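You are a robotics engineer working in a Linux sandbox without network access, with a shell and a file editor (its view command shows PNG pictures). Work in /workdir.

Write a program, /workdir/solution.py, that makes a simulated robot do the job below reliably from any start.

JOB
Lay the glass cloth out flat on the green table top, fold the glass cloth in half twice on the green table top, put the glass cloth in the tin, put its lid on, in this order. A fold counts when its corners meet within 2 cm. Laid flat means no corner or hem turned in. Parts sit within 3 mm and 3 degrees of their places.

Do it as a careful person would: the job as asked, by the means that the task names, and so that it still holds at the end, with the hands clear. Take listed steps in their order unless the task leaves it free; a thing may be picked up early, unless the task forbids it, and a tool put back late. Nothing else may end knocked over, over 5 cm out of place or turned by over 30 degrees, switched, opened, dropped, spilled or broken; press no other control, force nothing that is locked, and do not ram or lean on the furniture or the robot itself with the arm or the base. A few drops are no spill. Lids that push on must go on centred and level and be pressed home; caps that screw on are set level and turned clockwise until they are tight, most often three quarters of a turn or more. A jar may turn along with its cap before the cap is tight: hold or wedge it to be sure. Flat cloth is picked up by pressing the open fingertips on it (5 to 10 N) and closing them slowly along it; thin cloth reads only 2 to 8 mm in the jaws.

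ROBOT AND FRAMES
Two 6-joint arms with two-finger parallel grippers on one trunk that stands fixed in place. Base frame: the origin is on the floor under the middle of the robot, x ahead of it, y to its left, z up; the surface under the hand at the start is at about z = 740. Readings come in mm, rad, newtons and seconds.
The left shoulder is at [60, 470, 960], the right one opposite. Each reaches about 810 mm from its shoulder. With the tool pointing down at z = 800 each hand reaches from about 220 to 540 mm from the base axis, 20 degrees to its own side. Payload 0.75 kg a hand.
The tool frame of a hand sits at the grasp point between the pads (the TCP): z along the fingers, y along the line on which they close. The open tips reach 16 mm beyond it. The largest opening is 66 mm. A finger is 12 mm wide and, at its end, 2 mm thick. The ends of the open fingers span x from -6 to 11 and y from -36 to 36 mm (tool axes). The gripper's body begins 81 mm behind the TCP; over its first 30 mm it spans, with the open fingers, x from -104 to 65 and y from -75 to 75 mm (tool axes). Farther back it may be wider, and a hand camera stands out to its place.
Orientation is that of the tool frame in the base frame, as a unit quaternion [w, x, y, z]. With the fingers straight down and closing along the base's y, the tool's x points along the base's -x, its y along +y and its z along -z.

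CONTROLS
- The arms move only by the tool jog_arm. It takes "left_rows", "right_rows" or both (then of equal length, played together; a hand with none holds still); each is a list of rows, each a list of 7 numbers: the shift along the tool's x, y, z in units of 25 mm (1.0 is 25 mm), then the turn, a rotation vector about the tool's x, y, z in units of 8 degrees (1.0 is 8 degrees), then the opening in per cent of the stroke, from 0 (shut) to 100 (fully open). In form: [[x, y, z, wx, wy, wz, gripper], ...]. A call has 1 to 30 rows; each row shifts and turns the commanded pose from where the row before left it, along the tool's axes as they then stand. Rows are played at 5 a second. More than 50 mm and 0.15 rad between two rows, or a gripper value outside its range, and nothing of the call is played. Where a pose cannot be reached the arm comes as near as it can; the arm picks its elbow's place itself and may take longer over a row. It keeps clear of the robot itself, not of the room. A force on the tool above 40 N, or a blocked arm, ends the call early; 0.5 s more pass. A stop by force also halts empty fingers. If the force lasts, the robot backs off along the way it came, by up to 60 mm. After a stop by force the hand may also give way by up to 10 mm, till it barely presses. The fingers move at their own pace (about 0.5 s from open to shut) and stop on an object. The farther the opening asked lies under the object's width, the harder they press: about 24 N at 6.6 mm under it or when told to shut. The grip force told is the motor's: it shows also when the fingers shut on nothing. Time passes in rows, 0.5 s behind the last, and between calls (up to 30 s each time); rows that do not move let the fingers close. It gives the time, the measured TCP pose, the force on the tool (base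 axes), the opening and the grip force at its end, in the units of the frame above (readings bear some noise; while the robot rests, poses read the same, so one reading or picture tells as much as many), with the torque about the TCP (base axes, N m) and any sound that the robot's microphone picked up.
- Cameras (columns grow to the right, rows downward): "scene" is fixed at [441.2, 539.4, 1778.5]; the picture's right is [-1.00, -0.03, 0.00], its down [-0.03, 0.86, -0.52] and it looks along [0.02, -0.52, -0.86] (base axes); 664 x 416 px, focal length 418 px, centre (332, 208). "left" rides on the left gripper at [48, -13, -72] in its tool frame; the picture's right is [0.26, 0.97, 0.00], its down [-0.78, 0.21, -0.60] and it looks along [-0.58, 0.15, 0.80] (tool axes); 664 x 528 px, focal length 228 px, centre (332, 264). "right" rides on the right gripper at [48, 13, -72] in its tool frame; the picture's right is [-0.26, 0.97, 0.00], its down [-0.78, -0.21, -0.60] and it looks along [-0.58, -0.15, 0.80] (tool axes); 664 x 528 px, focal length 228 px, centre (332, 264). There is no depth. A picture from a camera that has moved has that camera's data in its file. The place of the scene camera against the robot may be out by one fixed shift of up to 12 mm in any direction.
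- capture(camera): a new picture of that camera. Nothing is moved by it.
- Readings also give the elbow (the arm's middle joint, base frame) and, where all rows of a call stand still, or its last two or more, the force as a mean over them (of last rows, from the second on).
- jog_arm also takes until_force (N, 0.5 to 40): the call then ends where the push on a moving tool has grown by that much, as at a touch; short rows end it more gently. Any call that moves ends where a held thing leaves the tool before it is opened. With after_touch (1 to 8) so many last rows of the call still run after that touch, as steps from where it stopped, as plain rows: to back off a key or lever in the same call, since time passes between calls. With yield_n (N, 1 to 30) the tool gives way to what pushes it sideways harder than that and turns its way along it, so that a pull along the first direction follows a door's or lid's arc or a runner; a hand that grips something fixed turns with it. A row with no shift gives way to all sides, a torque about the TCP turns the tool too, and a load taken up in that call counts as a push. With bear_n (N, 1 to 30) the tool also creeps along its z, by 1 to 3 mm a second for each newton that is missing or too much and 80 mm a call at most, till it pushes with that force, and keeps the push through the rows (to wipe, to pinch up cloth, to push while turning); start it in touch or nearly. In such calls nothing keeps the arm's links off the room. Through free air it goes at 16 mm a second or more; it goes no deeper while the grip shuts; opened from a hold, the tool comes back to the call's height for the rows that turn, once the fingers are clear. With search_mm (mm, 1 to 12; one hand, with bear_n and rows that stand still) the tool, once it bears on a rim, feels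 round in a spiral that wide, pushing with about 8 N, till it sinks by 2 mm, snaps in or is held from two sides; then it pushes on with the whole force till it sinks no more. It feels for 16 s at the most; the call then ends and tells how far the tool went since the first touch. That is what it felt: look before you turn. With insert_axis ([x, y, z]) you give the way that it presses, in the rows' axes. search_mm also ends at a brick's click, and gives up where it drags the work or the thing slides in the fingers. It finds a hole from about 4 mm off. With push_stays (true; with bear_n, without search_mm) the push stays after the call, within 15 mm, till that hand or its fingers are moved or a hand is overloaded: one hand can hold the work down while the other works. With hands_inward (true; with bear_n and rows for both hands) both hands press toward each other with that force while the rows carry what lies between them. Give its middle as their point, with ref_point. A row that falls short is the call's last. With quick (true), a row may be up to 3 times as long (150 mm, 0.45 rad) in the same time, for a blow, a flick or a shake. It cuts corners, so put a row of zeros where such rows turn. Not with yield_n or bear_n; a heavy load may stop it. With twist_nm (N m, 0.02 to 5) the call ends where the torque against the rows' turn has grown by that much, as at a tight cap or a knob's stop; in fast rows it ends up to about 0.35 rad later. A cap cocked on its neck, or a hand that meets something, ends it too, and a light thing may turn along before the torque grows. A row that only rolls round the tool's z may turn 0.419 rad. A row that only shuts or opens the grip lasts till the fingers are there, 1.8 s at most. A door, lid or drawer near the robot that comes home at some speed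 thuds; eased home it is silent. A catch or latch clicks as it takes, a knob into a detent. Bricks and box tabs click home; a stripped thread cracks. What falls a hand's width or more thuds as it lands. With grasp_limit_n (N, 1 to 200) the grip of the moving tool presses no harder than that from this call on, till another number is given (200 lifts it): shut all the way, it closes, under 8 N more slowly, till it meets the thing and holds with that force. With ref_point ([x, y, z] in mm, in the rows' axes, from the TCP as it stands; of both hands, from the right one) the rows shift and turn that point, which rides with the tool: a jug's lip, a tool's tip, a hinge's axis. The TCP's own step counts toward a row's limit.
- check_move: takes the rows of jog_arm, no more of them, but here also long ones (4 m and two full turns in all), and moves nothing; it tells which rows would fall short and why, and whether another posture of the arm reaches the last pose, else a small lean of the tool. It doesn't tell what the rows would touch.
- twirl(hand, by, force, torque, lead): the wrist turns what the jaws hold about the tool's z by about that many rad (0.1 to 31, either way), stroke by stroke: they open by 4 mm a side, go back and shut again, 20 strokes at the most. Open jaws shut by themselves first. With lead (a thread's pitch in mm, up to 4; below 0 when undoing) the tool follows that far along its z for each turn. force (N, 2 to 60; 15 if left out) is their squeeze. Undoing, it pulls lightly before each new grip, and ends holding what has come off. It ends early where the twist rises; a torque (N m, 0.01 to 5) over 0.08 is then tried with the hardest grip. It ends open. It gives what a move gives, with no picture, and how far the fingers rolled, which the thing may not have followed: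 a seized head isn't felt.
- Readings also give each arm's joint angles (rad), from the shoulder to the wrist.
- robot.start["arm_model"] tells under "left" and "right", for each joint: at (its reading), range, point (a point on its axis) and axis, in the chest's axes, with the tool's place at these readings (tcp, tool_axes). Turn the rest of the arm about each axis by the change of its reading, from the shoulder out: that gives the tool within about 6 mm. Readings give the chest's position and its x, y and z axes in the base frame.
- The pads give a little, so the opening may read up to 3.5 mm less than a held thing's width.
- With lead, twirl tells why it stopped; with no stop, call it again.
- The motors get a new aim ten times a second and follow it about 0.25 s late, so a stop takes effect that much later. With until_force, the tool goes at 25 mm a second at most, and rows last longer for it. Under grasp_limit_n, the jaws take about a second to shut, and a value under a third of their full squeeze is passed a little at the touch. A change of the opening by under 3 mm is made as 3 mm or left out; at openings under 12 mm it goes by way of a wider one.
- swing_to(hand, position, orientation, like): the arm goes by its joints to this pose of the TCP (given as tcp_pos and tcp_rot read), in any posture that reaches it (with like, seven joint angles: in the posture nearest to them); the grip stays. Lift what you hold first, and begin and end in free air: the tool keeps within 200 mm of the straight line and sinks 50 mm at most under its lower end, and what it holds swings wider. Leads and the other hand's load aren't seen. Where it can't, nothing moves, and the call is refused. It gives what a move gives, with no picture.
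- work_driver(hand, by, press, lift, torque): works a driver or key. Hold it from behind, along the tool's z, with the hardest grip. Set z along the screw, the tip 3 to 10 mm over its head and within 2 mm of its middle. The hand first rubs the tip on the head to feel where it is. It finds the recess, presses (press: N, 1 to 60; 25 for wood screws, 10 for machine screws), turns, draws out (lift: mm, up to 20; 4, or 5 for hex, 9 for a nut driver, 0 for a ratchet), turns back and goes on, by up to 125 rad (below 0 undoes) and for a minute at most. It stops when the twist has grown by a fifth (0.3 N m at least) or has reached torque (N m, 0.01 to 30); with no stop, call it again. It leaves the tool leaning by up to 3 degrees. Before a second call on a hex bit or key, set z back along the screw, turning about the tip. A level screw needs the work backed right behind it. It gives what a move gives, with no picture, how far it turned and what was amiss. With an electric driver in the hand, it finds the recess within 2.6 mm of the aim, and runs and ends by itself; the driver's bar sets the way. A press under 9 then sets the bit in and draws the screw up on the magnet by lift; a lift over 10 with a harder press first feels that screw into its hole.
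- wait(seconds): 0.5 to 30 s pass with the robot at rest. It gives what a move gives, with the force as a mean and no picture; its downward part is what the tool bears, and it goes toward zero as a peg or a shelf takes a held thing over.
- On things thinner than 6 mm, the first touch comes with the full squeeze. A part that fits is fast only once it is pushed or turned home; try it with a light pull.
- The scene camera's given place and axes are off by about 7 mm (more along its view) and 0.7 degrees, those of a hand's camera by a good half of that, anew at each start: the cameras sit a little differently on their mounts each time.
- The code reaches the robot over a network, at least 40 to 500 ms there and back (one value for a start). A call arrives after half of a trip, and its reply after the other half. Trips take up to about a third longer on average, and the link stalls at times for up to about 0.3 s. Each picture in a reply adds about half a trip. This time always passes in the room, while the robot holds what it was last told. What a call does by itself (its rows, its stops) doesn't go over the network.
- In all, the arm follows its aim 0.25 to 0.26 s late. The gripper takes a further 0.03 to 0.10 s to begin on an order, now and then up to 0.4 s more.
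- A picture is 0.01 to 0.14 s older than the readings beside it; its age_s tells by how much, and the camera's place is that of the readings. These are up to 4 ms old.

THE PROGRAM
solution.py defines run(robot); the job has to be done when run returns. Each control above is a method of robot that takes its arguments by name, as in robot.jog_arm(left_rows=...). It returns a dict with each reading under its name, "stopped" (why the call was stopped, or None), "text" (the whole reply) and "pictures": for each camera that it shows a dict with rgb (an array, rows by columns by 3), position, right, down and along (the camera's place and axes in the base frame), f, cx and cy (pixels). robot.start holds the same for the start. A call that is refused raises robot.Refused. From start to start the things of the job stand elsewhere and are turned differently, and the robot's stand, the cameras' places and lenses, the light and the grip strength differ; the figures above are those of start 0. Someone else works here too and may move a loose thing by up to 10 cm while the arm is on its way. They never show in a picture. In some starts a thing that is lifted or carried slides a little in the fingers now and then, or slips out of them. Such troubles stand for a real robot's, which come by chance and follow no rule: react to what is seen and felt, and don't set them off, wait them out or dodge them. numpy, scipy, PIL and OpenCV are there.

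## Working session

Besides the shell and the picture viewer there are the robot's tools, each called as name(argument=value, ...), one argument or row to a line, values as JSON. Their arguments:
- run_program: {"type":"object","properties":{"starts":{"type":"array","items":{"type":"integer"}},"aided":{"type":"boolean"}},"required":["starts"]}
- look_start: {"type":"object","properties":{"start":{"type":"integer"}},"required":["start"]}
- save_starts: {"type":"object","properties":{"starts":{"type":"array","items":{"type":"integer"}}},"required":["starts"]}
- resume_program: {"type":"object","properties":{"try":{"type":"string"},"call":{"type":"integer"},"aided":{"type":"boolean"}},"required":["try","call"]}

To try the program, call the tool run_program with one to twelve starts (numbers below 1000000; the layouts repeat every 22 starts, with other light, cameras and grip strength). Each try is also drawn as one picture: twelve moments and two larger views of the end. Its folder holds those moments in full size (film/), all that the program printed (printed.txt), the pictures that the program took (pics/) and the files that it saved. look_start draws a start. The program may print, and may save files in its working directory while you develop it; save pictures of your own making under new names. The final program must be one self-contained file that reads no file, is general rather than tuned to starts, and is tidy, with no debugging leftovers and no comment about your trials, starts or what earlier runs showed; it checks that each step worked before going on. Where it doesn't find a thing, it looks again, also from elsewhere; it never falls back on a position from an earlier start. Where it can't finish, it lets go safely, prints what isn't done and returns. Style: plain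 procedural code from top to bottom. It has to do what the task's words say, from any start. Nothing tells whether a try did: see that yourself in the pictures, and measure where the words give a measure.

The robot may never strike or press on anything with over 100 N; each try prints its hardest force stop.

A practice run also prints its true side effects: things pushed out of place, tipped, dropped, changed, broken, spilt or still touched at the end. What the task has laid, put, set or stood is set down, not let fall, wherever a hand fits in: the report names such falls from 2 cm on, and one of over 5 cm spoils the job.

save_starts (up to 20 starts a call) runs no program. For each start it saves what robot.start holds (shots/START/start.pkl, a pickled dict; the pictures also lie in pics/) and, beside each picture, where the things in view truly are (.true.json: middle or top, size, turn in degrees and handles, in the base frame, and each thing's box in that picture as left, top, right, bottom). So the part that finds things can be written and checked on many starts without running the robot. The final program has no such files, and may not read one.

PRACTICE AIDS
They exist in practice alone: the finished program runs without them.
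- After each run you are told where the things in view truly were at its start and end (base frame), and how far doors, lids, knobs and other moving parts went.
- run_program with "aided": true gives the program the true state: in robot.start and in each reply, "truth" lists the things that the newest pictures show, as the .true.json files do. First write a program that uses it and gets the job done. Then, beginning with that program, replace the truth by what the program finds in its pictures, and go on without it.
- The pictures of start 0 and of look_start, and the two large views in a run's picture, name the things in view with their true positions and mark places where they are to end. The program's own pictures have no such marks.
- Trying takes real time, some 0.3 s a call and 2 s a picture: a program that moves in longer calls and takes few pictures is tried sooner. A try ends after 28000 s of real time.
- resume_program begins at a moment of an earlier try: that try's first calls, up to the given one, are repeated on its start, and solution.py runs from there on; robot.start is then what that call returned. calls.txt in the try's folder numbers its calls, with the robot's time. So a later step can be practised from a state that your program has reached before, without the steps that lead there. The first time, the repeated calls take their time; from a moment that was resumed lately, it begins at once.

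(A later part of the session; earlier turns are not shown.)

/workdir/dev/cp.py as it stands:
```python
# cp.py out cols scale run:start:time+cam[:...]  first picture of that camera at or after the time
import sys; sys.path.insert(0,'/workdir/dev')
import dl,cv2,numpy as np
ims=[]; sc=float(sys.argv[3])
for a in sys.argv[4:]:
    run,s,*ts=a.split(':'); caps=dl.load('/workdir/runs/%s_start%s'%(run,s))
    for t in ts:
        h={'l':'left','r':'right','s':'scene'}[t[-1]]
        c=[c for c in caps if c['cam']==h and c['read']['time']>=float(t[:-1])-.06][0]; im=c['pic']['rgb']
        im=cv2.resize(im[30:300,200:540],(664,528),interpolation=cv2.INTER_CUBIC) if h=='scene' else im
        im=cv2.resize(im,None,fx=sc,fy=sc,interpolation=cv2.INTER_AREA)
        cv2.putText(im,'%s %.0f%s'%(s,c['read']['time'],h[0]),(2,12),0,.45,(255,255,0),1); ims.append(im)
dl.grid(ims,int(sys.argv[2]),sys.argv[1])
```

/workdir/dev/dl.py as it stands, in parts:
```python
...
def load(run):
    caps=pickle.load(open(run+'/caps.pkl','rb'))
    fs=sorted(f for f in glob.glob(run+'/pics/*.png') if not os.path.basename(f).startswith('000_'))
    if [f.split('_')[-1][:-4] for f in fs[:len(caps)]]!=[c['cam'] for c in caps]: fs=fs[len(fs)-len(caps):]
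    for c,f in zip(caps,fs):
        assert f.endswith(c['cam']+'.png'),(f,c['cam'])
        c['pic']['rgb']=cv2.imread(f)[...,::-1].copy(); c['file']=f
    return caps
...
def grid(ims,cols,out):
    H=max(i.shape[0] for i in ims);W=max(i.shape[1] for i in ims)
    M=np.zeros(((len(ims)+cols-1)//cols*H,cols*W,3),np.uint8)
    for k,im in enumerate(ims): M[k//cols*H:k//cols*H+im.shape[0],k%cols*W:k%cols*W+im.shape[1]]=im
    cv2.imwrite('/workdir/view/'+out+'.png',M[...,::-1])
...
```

resume_program(
  try="013_start9",
  call=150,
  aided=true,
)

```text
start 9: the program ran to its end; ended at 343 s after 86 calls; force stops 0; side effects: none; picture: runs/030_start9/film.png
truly, at the start (base frame, mm): glass cloth middle [476.0, -150.0, 759.0], its own corners [[386.0, -132.0, 741.0], [399.0, -252.0, 741.0], [546.0, -132.0, 741.0], [444.0, -41.0, 741.0]], 24% lying open; green table top top [570.0, -135.0, 740.0], turned 90.0 degrees; tin top [410.0, -480.0, 744.0], turned -90.0 degrees; tin lid middle [408.0, 161.0, 757.0], turned -57.0 degrees; tin middle [410.0, -480.0, 765.0], turned -90.0 degrees
truly, at the end (base frame, mm): glass cloth middle [392.0, 2.0, 751.0], its own corners [[474.0, -108.0, 742.0], [465.0, -124.0, 741.0], [528.0, 68.0, 741.0], [338.0, 84.0, 741.0]], 33% lying open; green table top top [570.0, -135.0, 740.0], turned 90.0 degrees; tin top [410.0, -480.0, 744.0], turned -90.0 degrees; tin lid middle [445.0, 239.0, 757.0], turned -80.0 degrees; tin middle [410.0, -480.0, 765.0], turned -90.0 degrees; tube sleeve middle [363.0, 429.0, 775.0], turned -90.0 degrees; tube sleeve middle [411.0, 429.0, 775.0], turned -90.0 degrees; blue sample tube middle [459.0, 429.0, 785.0], turned -90.0 degrees; yellow sample tube middle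 [507.0, 429.0, 785.0], turned -90.0 degrees; tube sleeve middle [363.0, 475.0, 775.0], turned -90.0 degrees; tube sleeve middle [411.0, 475.0, 775.0], turned -90.0 degrees; red sample tube middle [459.0, 475.0, 785.0], turned -90.0 degrees; red sample tube middle [507.0, 475.0, 785.0], turned -90.0 degrees; centrifuge tube rack middle [435.0, 475.0, 755.0], turned -90.0 degrees; tube sleeve middle [363.0, 521.0, 775.0], turned -90.0 degrees; tube sleeve middle [411.0, 521.0, 775.0], turned -90.0 degrees
```

resume_program(
  try="013_start9",
  call=150,
  aided=true,
)

```text
start 9: the program ran to its end; ended at 361 s after 109 calls; force stops 0; side effects: none; picture: runs/031_start9/film.png
truly, at the start (base frame, mm): glass cloth middle [476.0, -150.0, 759.0], its own corners [[386.0, -132.0, 741.0], [399.0, -252.0, 741.0], [546.0, -132.0, 741.0], [444.0, -41.0, 741.0]], 24% lying open; green table top top [570.0, -135.0, 740.0], turned 90.0 degrees; tin top [410.0, -480.0, 744.0], turned -90.0 degrees; tin lid middle [408.0, 161.0, 757.0], turned -57.0 degrees; tin middle [410.0, -480.0, 765.0], turned -90.0 degrees
truly, at the end (base frame, mm): glass cloth middle [343.0, 15.0, 749.0], its own corners [[292.0, -79.0, 743.0], [266.0, -110.0, 741.0], [262.0, -19.0, 741.0], [385.0, 111.0, 759.0]], 30% lying open; green table top top [570.0, -135.0, 740.0], turned 90.0 degrees; tin top [410.0, -480.0, 744.0], turned -90.0 degrees; tin lid middle [447.0, 236.0, 757.0], turned -80.0 degrees; tube sleeve middle [363.0, 429.0, 775.0], turned -90.0 degrees; tube sleeve middle [411.0, 429.0, 775.0], turned -90.0 degrees; blue sample tube middle [459.0, 429.0, 785.0], turned -90.0 degrees; yellow sample tube middle [507.0, 429.0, 785.0], turned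 -90.0 degrees; tube sleeve middle [363.0, 475.0, 775.0], turned -90.0 degrees; tube sleeve middle [411.0, 475.0, 775.0], turned -90.0 degrees; red sample tube middle [459.0, 475.0, 785.0], turned -90.0 degrees; tin middle [410.0, -480.0, 765.0], turned -90.0 degrees; centrifuge tube rack middle [435.0, 475.0, 755.0], turned -90.0 degrees; red sample tube middle [507.0, 475.0, 785.0], turned -90.0 degrees; tube sleeve middle [363.0, 521.0, 775.0], turned -90.0 degrees; tube sleeve middle [411.0, 521.0, 775.0], turned -90.0 degrees
```

```bash
cd /workdir; for r in 030 031; do grep -v "  \. " runs/${r}_start9/log.txt | cut -c1-170 | grep -v "corner \|landing"; done | head -110
```

```text
221.7 VARIANT 0
221.7 WALL 00:28:21
236.4 pressed left=([2.17 0.11 3.2] 17.3) right=([-2.32 0.25 2.28] 18.0)
247.8 closed left=([3.9 -19.6 3.1] 8.6 0.00) right=([3.3 19.6 2.70] 7.0 0.00)
249.8 beyond left [13.3 23.9] [16.4 20.0]
249.8 beyond right [12.9 24.1] [16.0 24.0]
249.8 HELD [[16.6 38.0] [16.1 42.0]] span 268.0 apart 281.3 side 352.4
249.8 TRUE taken open 0.94 top 756.0 ((245 59 743) (253 -235 742) (591 -263 746) (589 91 750))
259.7 TRUE out open 0.53 top 925.0 ((395 200 912) (549 -34 894) (476 -146 745) (262 131 743))
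259.7 free (False False) (False False)
263.0 free (False False) (False False)
266.2 free ([49.1 153.1] [79.6 -201.5]) ([260.5 133.8] [474.2 -150.7])
266.2 TRUE mid open 0.49 top 823.0 ((297 137 810) (448 -103 785) (476 -146 745) (263 131 743))
269.8 END lag [[2.62 0.71] [-5.7 -1.74]] miss [[1.27 7.9] [5.1 1.69]]
269.8 TRUE end open 0.50 top 766.0 ((282 109 749) (466 -113 744) (477 -146 744) (263 131 743))
273.9 pressed left=([3.0 2.31 3.9] 15.0) right=([0.23 -0.01 3.5] 15.3)
273.9 TRUE pressed open 0.49 top 762.0 ((286 102 742) (467 -113 742) (477 -146 744) (266 125 741))
277.8 TRUE swept open 0.50 top 765.0 ((274 113 743) (484 -132 741) (480 -148 741) (255 135 741))
281.1 TRUE free open 0.50 top 764.0 ((265 124 743) (476 -143 749) (474 -157 741) (259 125 741))
287.6 TRUE survey open 0.50 top 764.0 ((265 124 743) (476 -143 749) (474 -157 741) (259 125 741))
287.6 TRUE FOLD1 open 0.50 top 764.0 ((265 124 743) (476 -143 749) (474 -157 741) (259 125 741))
287.6 PAIRS FOLD1 (6 16)
287.6 STATE strip
301.8 pressed left=([2.47 2.60 4.5] 15.8) right=([-0.18 3.1 6.8] 13.8)
313.3 closed left=([8.4 -6.7 4.8] 4.1 -10.0) right=([7.9 9.1 6.7] 10.6 0.00)
314.8 TRUE taken open 0.44 top 763.0 ((281 117 743) (453 -130 747) (460 -140 741) (278 117 741))
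317.9 TRUE tent open 0.44 top 790.0 ((270 98 743) (456 -126 747) (465 -136 741) (268 97 741))
323.6 TRUE fold hang open 0.12 top 947.0 ((508 -116 773) (512 -128 782) (538 -18 746) (402 80 741))
329.9 TRUE end open 0.32 top 775.0 ((467 -112 742) (458 -127 741) (526 70 741) (338 84 741))
340.5 TRUE survey open 0.33 top 774.0 ((474 -108 742) (465 -124 741) (528 68 741) (338 84 741))
340.5 TRUE FOLD2 open 0.33 top 774.0 ((474 -108 742) (465 -124 741) (528 68 741) (338 84 741))
340.5 PAIRS FOLD2 (18 184 191 202 235 244)
340.5 STATE pad
340.5 WALL 00:34:39
221.7 VARIANT 1
221.7 WALL 00:35:31
236.4 pressed left=([1.92 0.40 3.2] 18.3) right=([-2.35 -0.02 2.60] 18.0)
247.1 closed left=([4.7 -18.4 3.1] 7.2 0.00) right=([3.6 21.4 2.60] 2.40 0.00)
248.4 beyond left [13.3 23.9] [15.3 21.4]
248.4 beyond right [12.9 24.1] [16.5 23.4]
248.4 HELD [[15.5 39.4] [16.6 41.4]] span 267.2 apart 278.9 side 352.4
248.4 TRUE taken open 0.94 top 757.0 ((246 59 745) (254 -233 742) (591 -260 746) (588 94 750))
258.2 TRUE out open 0.51 top 925.0 ((396 200 916) (547 -33 892) (480 -138 744) (264 139 743))
258.2 free (False False) (False False)
261.2 free (False False) (False False)
264.5 free ([54.7 159.2] [87.5 -195.5]) ([262.1 142.0] [477.8 -141.4])
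264.5 TRUE mid open 0.47 top 822.0 ((297 138 813) (447 -103 784) (480 -138 744) (264 139 743))
268.1 END lag [[2.13 1.59] [-6.3 -0.84]] miss [[0.09 7.7] [2.37 3.1]]
268.1 TRUE end open 0.47 top 766.0 ((285 116 753) (467 -105 743) (481 -138 743) (265 139 743))
272.3 pressed left=([0.21 3.7 3.9] 15.4) right=([-2.76 0.83 3.3] 14.1)
272.3 TRUE pressed open 0.46 top 767.0 ((287 111 745) (469 -104 742) (482 -137 743) (270 130 741))
276.3 TRUE swept open 0.47 top 767.0 ((270 134 751) (485 -117 741) (484 -137 741) (258 143 741))
279.7 TRUE free open 0.48 top 769.0 ((265 131 743) (477 -134 749) (479 -149 742) (265 131 741))
286.3 TRUE survey open 0.48 top 769.0 ((265 131 743) (477 -134 749) (479 -149 742) (265 131 741))
286.3 TRUE FOLD1 open 0.48 top 769.0 ((265 131 743) (477 -134 749) (479 -149 742) (265 131 741))
286.3 PAIRS FOLD1 (2 17)
286.3 STATE strip
300.7 pressed left=([6.2 -0.71 13.7] 22.6) right=([-1.21 2.69 7.8] 11.8)
304.5 LOST stopped in row 3 (left hand): the held thing left the tool; the commanded pose is now the measured one ((left [409.7 211.9 767.9] [400.5 215.8 749.1]) (right [
310.1 closed left=([9.6 -10.3 14.2] 8.2 0.00) right=([5.1 8.4 8.5] 10.3 -0.00)
311.5 beyond left [29.0 13.9] [22.9 21.3]
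311.5 beyond right [28.9 14.2] [36.2 13.1]
311.5 HELD [[44.9 21.3] [58.2 13.3]] span 135.5 apart 139.6 side 172.1
311.5 TRUE taken open 0.46 top 775.0 ((280 128 742) (451 -130 748) (460 -143 741) (279 125 741))
321.6 TRUE out open 0.35 top 912.0 ((494 -80 866) (302 -98 741) (307 -13 741) (472 97 774))
321.6 free ([-17.3 109.7] [8.5 -98.1]) ([262.7 99.7] [288.5 -108.1])
325.0 free ([-16.3 138.9] [14.8 -96.6]) ([263.7 128.9] [294.8 -106.6])
327.9 free (False [13.1 -93.0]) (False [293.1 -103.0])
327.9 TRUE mid open 0.29 top 823.0 ((361 -69 781) (303 -99 741) (306 -13 741) (435 112 756))
331.4 END lag [[1.72 5.3] [-2.38 1.15]] miss [[4.5 -3.1] [5.2 0.64]]
331.4 TRUE end open 0.28 top 790.0 ((349 -71 747) (303 -100 741) (306 -14 741) (418 113 759))
335.5 pressed left=([6.8 1.97 7.3] 6.9) right=([0.73 2.69 6.7] 5.0)
337.2 pressed left=([6.9 1.97 7.1] 8.0) right=([1.20 3.4 6.6] 11.0)
337.2 TRUE pressed open 0.28 top 780.0 ((341 -69 741) (305 -101 741) (299 -15 741) (414 113 762))
341.4 TRUE swept open 0.29 top 777.0 ((300 -76 741) (275 -108 741) (272 -20 741) (388 110 760))
344.9 TRUE free open 0.30 top 775.0 ((292 -79 743) (266 -110 741) (262 -19 741) (385 111 759))
355.0 TRUE survey open 0.30 top 775.0 ((292 -79 743) (266 -110 741) (262 -19 741) (385 111 759))
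358.6 TRUE survey open 0.30 top 775.0 ((292 -79 743) (266 -110 741) (262 -19 741) (385 111 759))
358.6 TRUE FOLD2 open 0.30 top 775.0 ((292 -79 743) (266 -110 741) (262 -19 741) (385 111 759))
358.6 PAIRS FOLD2 (41 67 91 180 212 252)
358.6 STATE pad
358.6 WALL 00:43:56
```

```bash
cd /workdir; python3 dev/cp.py a 4 0.48 030:9:249l:249r:273l:273r:277l:277r:281l:281r:287l:287r:314l:314r:317l:317r:317s:323s; ls runs/030_start9/d*
```

```text
runs/030_start9/d001_hoverl.png
runs/030_start9/d002_hoverr.png
runs/030_start9/d003_near.png
runs/030_start9/d004_near.png
runs/030_start9/d005_near.png
runs/030_start9/d006_near.png
runs/030_start9/d007_near.png
runs/030_start9/d008_near.png
runs/030_start9/d009_near.png
runs/030_start9/d010_round.png
runs/030_start9/d011_hoverl.png
runs/030_start9/d012_hoverr.png
runs/030_start9/d013_round.png
```

View /workdir/view/a.png

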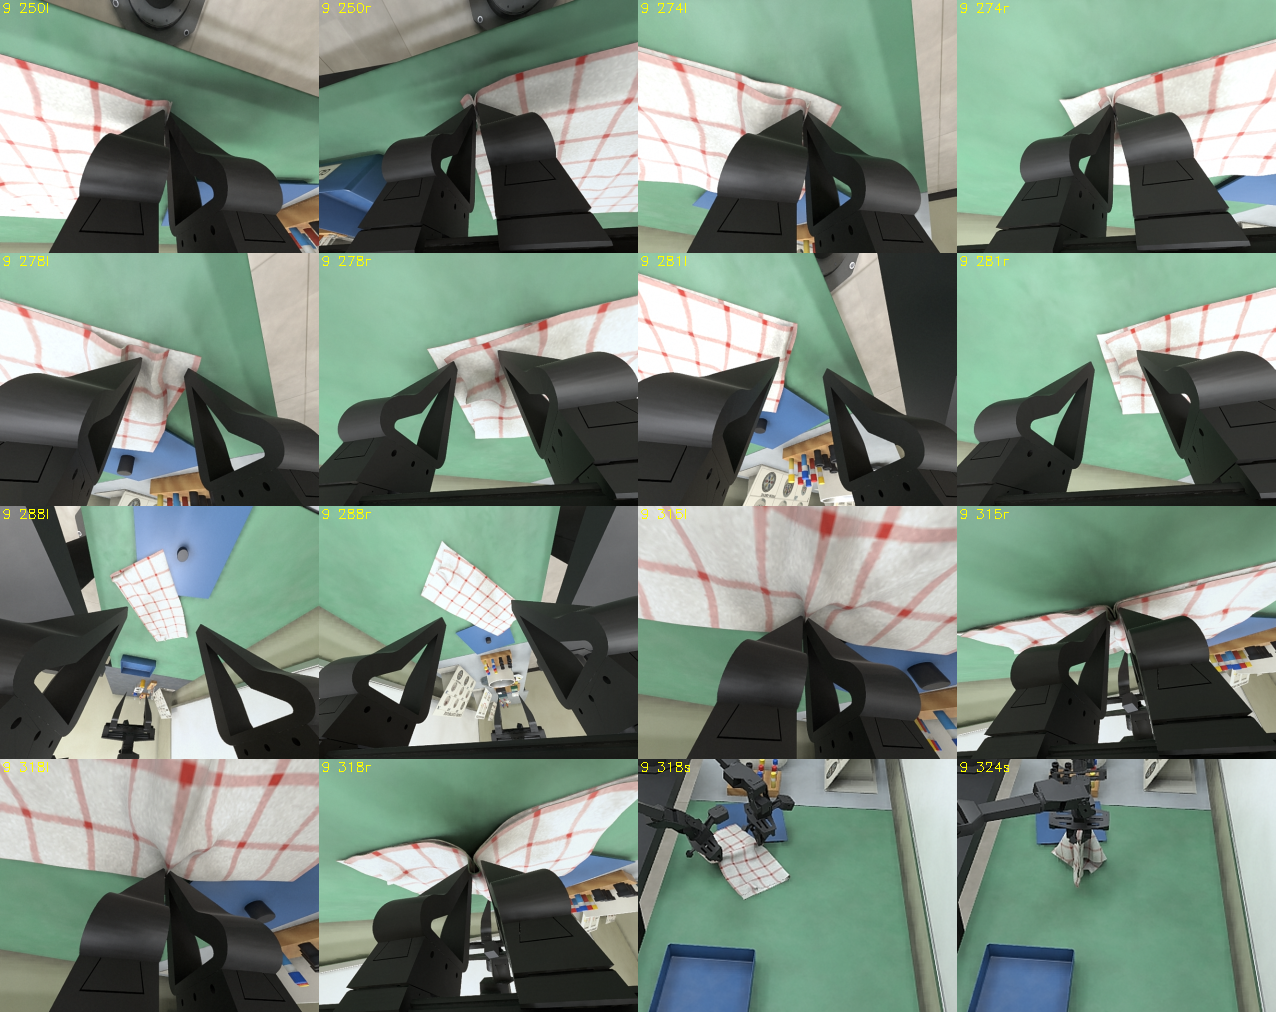

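```bash
cd /workdir; python3 - <<'E'
import sys; sys.path.insert(0,'dev')
import dl,cv2,numpy as np
ims=[]
for run,t,h in (('030',277,'left'),('030',277,'right'),('030',314,'right'),('030',317,'right'),('031',276,'left'),('031',311,'right')):
    caps=dl.load('/workdir/runs/%s_start9'%run)
    c=[c for c in caps if c['cam']==h and c['read']['time']>=t][0]; im=c['pic']['rgb'][120:300,220:440]
    ims.append(cv2.resize(im,None,fx=2,fy=2,interpolation=cv2.INTER_CUBIC))
dl.grid(ims,3,'a')
E
for r in 013 029; do grep -h "closed" runs/${r}_start*/log.txt | head -2 | cut -c1-200; done; python3 - <<'E'
import re,glob,numpy as np
for run in ('012','013','025','027','028'):
    g=[]
    for f in glob.glob('/workdir/runs/%s_start*/log.txt'%run):
        last={}
        for l in open(f):
            m=re.search(r'  \. ([lr]) \[(\S+) (\S+) (\S+)\].* g (\S+)',l)
            if m:
                h,z,w=m.group(1),float(m.group(4)),float(m.group(5))
                if last.get(h,66)>16 and w<16 and z<760: g.append(w)
                last[h]=w
    print(run,len(g),np.histogram(g,[0,.4,2,3,4,5,6,7,8,10,16])[0])
E
```

```text
 41.3 closed right=([4.3 0.62 3.5] 2.30 0.00)
 73.3 closed left=([-2.06 3.2 3.4] 2.30 -0.00) right=([5.9 5.7 4.3] 3.0 5.0)
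012 90 [16 13 31 14  6  1  4  5  0  0]
013 188 [24 49 83 10  5  4  3  6  3  1]
025 2 [0 0 0 0 0 0 0 0 0 2]
027 5 [0 0 0 0 0 0 0 0 0 5]
028 5 [0 0 0 0 0 0 0 0 0 5]
```

View /workdir/view/a.png

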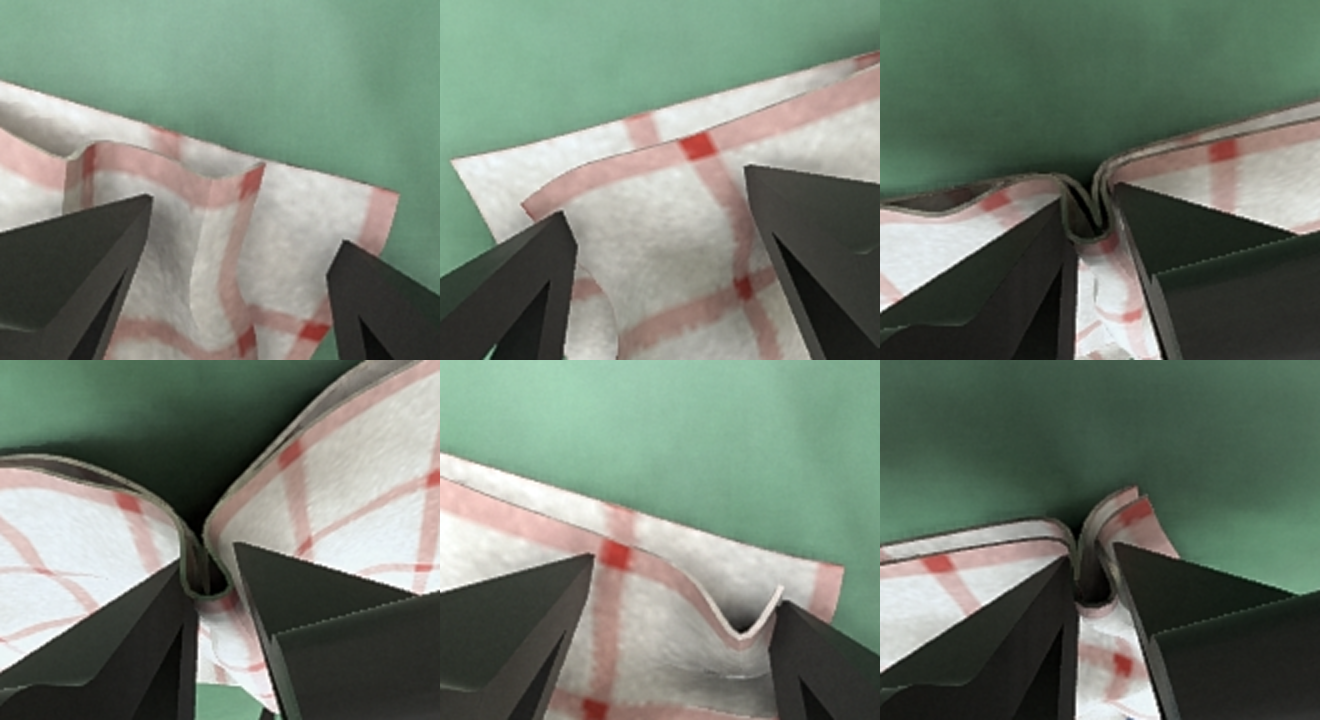

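```bash
cd /workdir
sed -n 1,75p dev/parts/p2.py; grep -n "def viewpoint" -A16 dev/parts/p*.py; sed -n '/^def shift_lid/,$p' dev/parts/p4.py
```

```text
# ---------------------------------------------------------------- pictures

def colour_classes(shot):
    """Sort the pixels into green table, blue tinware and white or red cloth."""
    smooth = cv2.GaussianBlur(shot["rgb"].astype(np.float32), (0, 0), 0.7)
    log = np.log(smooth + 6)
    green = log[..., 1] - (log[..., 0] + log[..., 2]) / 2
    blue = log[..., 2] - log[..., 0]
    table = (green > 0.14) & (smooth[..., 1] > 70)
    if shot["camera"] not in state["table colour"] or table.mean() > 0.2:
        state["table colour"][shot["camera"]] = [
            np.median(channel[table]) for channel in (green, blue, smooth[..., 1])]
    green0, blue0, light = state["table colour"][shot["camera"]]
    shot["smooth"], shot["light"] = smooth, light
    shot["green"] = (green > green0 - 0.11) & (smooth[..., 1] > 0.2 * light)
    shot["blue"] = ~shot["green"] & (blue > blue0 + 0.14) & (smooth[..., 2] > 0.12 * light)
    shot["white"] = ~shot["green"] & (blue < blue0 + 0.06) & (smooth.max(axis=2) > 0.55 * light)


def prepare(camera, picture):
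    shot = {"camera": camera, "rgb": picture["rgb"], "f": picture["f"],
            "centre": np.array([picture["cx"], picture["cy"]], float),
            "position": np.array(picture["position"], float),
            "axes": np.array([picture[k] for k in ("right", "down", "along")], float).T}
    colour_classes(shot)
    if camera in HANDS:
        shot["tcp"], shot["tool"] = read_pose(camera)
        shot["lines"] = joint_lines(camera, shot["tcp"], shot["tool"])
        if grip_width(camera) > 60:
            measure_mount(shot)
    return shot


def snap(camera):
    reply = state["robot"].capture(camera=camera)
    record(camera, reply)  #D
    return prepare(camera, reply["pictures"][camera])


def camera_pose(shot):
    """The calibrated place and axes of the camera that took the picture."""
    camera = shot["camera"]
    offsets = state["offsets"][camera]
    if camera == "scene":
        turn = cv2.Rodrigues(np.radians(offsets[3:]))[0]
        return shot["position"] + offsets[:3], turn @ shot["axes"]
    turn, shift = misalignment(shot["lines"], offsets)
    position = shot["position"] + shot["tool"] @ state["mount"][camera]
    return turn @ position + shift, turn @ shot["axes"]


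def project(shot, points, camera=None):
    position, axes = camera or camera_pose(shot)
    seen = (points - position) @ axes
    return seen[..., :2] / np.maximum(seen[..., 2:], 1.0) * shot["f"] + shot["centre"]


def on_plane(shot, pixels, z):
    """Where the rays through these pixels meet the level plane at height z."""
    position, axes = camera_pose(shot)
    flat = (np.atleast_2d(pixels) - shot["centre"]) / shot["f"]
    rays = np.c_[flat, np.ones(len(flat))] @ axes.T
    return position[:2] + rays[:, :2] * (z - position[2]) / np.minimum(rays[:, 2:], -0.05)


def measure_mount(shot):
    """Learn how the camera sits on its hand from the open fingertips in the picture."""
    hand = shot["camera"]
    half = grip_width(hand) / 2 + 0.5
    tips = shot["tcp"] + np.array([[8.6, half, 16.7], [8.6, -half, 16.7]]) @ shot["tool"].T

    def seen_with(mount):
        return project(shot, tips, (shot["position"] + shot["tool"] @ mount, shot["axes"]))

dev/parts/p2.py:104:def viewpoint(hand, target, standoff, heading=None, low=0):
dev/parts/p2.py-105-    """A pose from which the hand's camera sees the target clear of the fingers."""
dev/parts/p2.py-106-    headings = [azimuth(hand, target)] if heading is None else [heading, azimuth(hand, target)]
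dev/parts/p2.py-107-    for heading in headings:
dev/parts/p2.py-108-        for tilt in range(low, 66, 3):
dev/parts/p2.py-109-            axes = tool_axes(heading, tilt)
dev/parts/p2.py-110-            lens = target - standoff * axes @ unit([-0.085, 0.0, 1.0])
dev/parts/p2.py-111-            tip = lens + axes @ (TIP - [48.0, 0.0, -72.0])
dev/parts/p2.py-112-            if within_reach(hand, tip, axes):
dev/parts/p2.py-113-                return tip, axes, STROKE
dev/parts/p2.py-114-    raise Unfinished("a place is too far off to look at")
dev/parts/p2.py-115-
dev/parts/p2.py-116-
dev/parts/p2.py-117-# ---------------------------------------------------------------- tin and lid
dev/parts/p2.py-118-
dev/parts/p2.py-119-def solid(kind, place, lift=0.0):
dev/parts/p2.py-120-    """Corners of the tin or of the lid's plate, standing at place (x, y, yaw)."""
def shift_lid(hand, place, goals):
    """Move the lid over the table to one of the goals, low enough not to fall."""
    for _ in range(4):
        place = take_knob(hand, place)
        tip, axes = lid_carried_to(hand, place, goals)
        follow({hand: [(aim_of(hand)[0] + 28 * UP, None, None), (tip + 24 * UP, axes, None)]}, speed=150)
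        carried = holds_knob(hand)
        if carried:
            move({hand: (tip - 7 * UP, axes, None)}, speed=60)
        set_grip([hand], STROKE)
        move({hand: (tip + 95 * UP, axes, STROKE)})
        found = find(snap(hand), "lid", at(tip, goals[0][2]))
        true_thing("tin lid")  #D
        place = found[0] if found else locate("lid")
        if np.linalg.norm(place[:2] - tip[:2]) < 25 and abs(wrapped(place[2] - goals[0][2], 90)) < 12:
            return place
    raise Unfinished("the lid cannot be moved")


def beside_tin():
    """The y at which the free part of the table begins."""
    return solid("tin", state["tin"])[:, 1].max()


def make_room():
    """Find the things, choose where the cloth is to lie and put the lid aside."""
    park(HANDS)
    lid, tin = locate("lid"), locate("tin")
    lid = measure_lid("left", lid)
    measure_tin(tin)
    state["top"] = find_table(snap("scene"))
    side = state["top"][1, 1] - LID_HALF - 6
    nearest = beside_tin() + CLOTH / 2 + 28
    state["middle"] = max(nearest, min(0.0, side - LID_HALF - CLOTH / 2 - 42))
    note("top", state["top"], "middle", state["middle"])  #D
    y = min(side, state["middle"] + CLOTH / 2 + LID_HALF + 130)
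    if solid("lid", lid)[:, 1].min() < max(state["middle"], 50) + CLOTH / 2 + 60:
        lid = shift_lid("left", lid, [np.array([x, y, 0.0]) for x in (590, 570, 550, 530, 490)])
    state["lid"] = lid
```

```bash
cd /workdir; ls dev dev/parts; wc -l dev/parts/*
```

```text
dev:
build.sh
c1.py
c2.py
c3.py
c4.py
c5.py
c6.py
cp.py
dbg.py
dl.py
e1.py
e2.py
e3.py
e4.py
ed.py
fake.py
lg.sh
lib0.py
m.py
mv.py
off.py
parts
parts_v1
parts_v2
parts_v3
parts_v4
parts_v5
parts_v6
pin.py
pp.py
rel.py
rounds.py
sol.py
summ.py
sv.py
t1.py
t2.py
t3.py
t4.py
v1.py
x1.py
x10.py
x11.py
x12.py
x13.py
x14.py
x2.py
x3.py
x4.py
x5.py
x6.py
x7.py
x8.py
x9.py

dev/parts:
p1.py
p2.py
p3.py
p4.py
p5.py
p6.py
p7.py
p9.py
  401 dev/parts/p1.py
  241 dev/parts/p2.py
  104 dev/parts/p3.py
  147 dev/parts/p4.py
  486 dev/parts/p5.py
  174 dev/parts/p6.py
  174 dev/parts/p7.py
   77 dev/parts/p9.py
 1804 total
```

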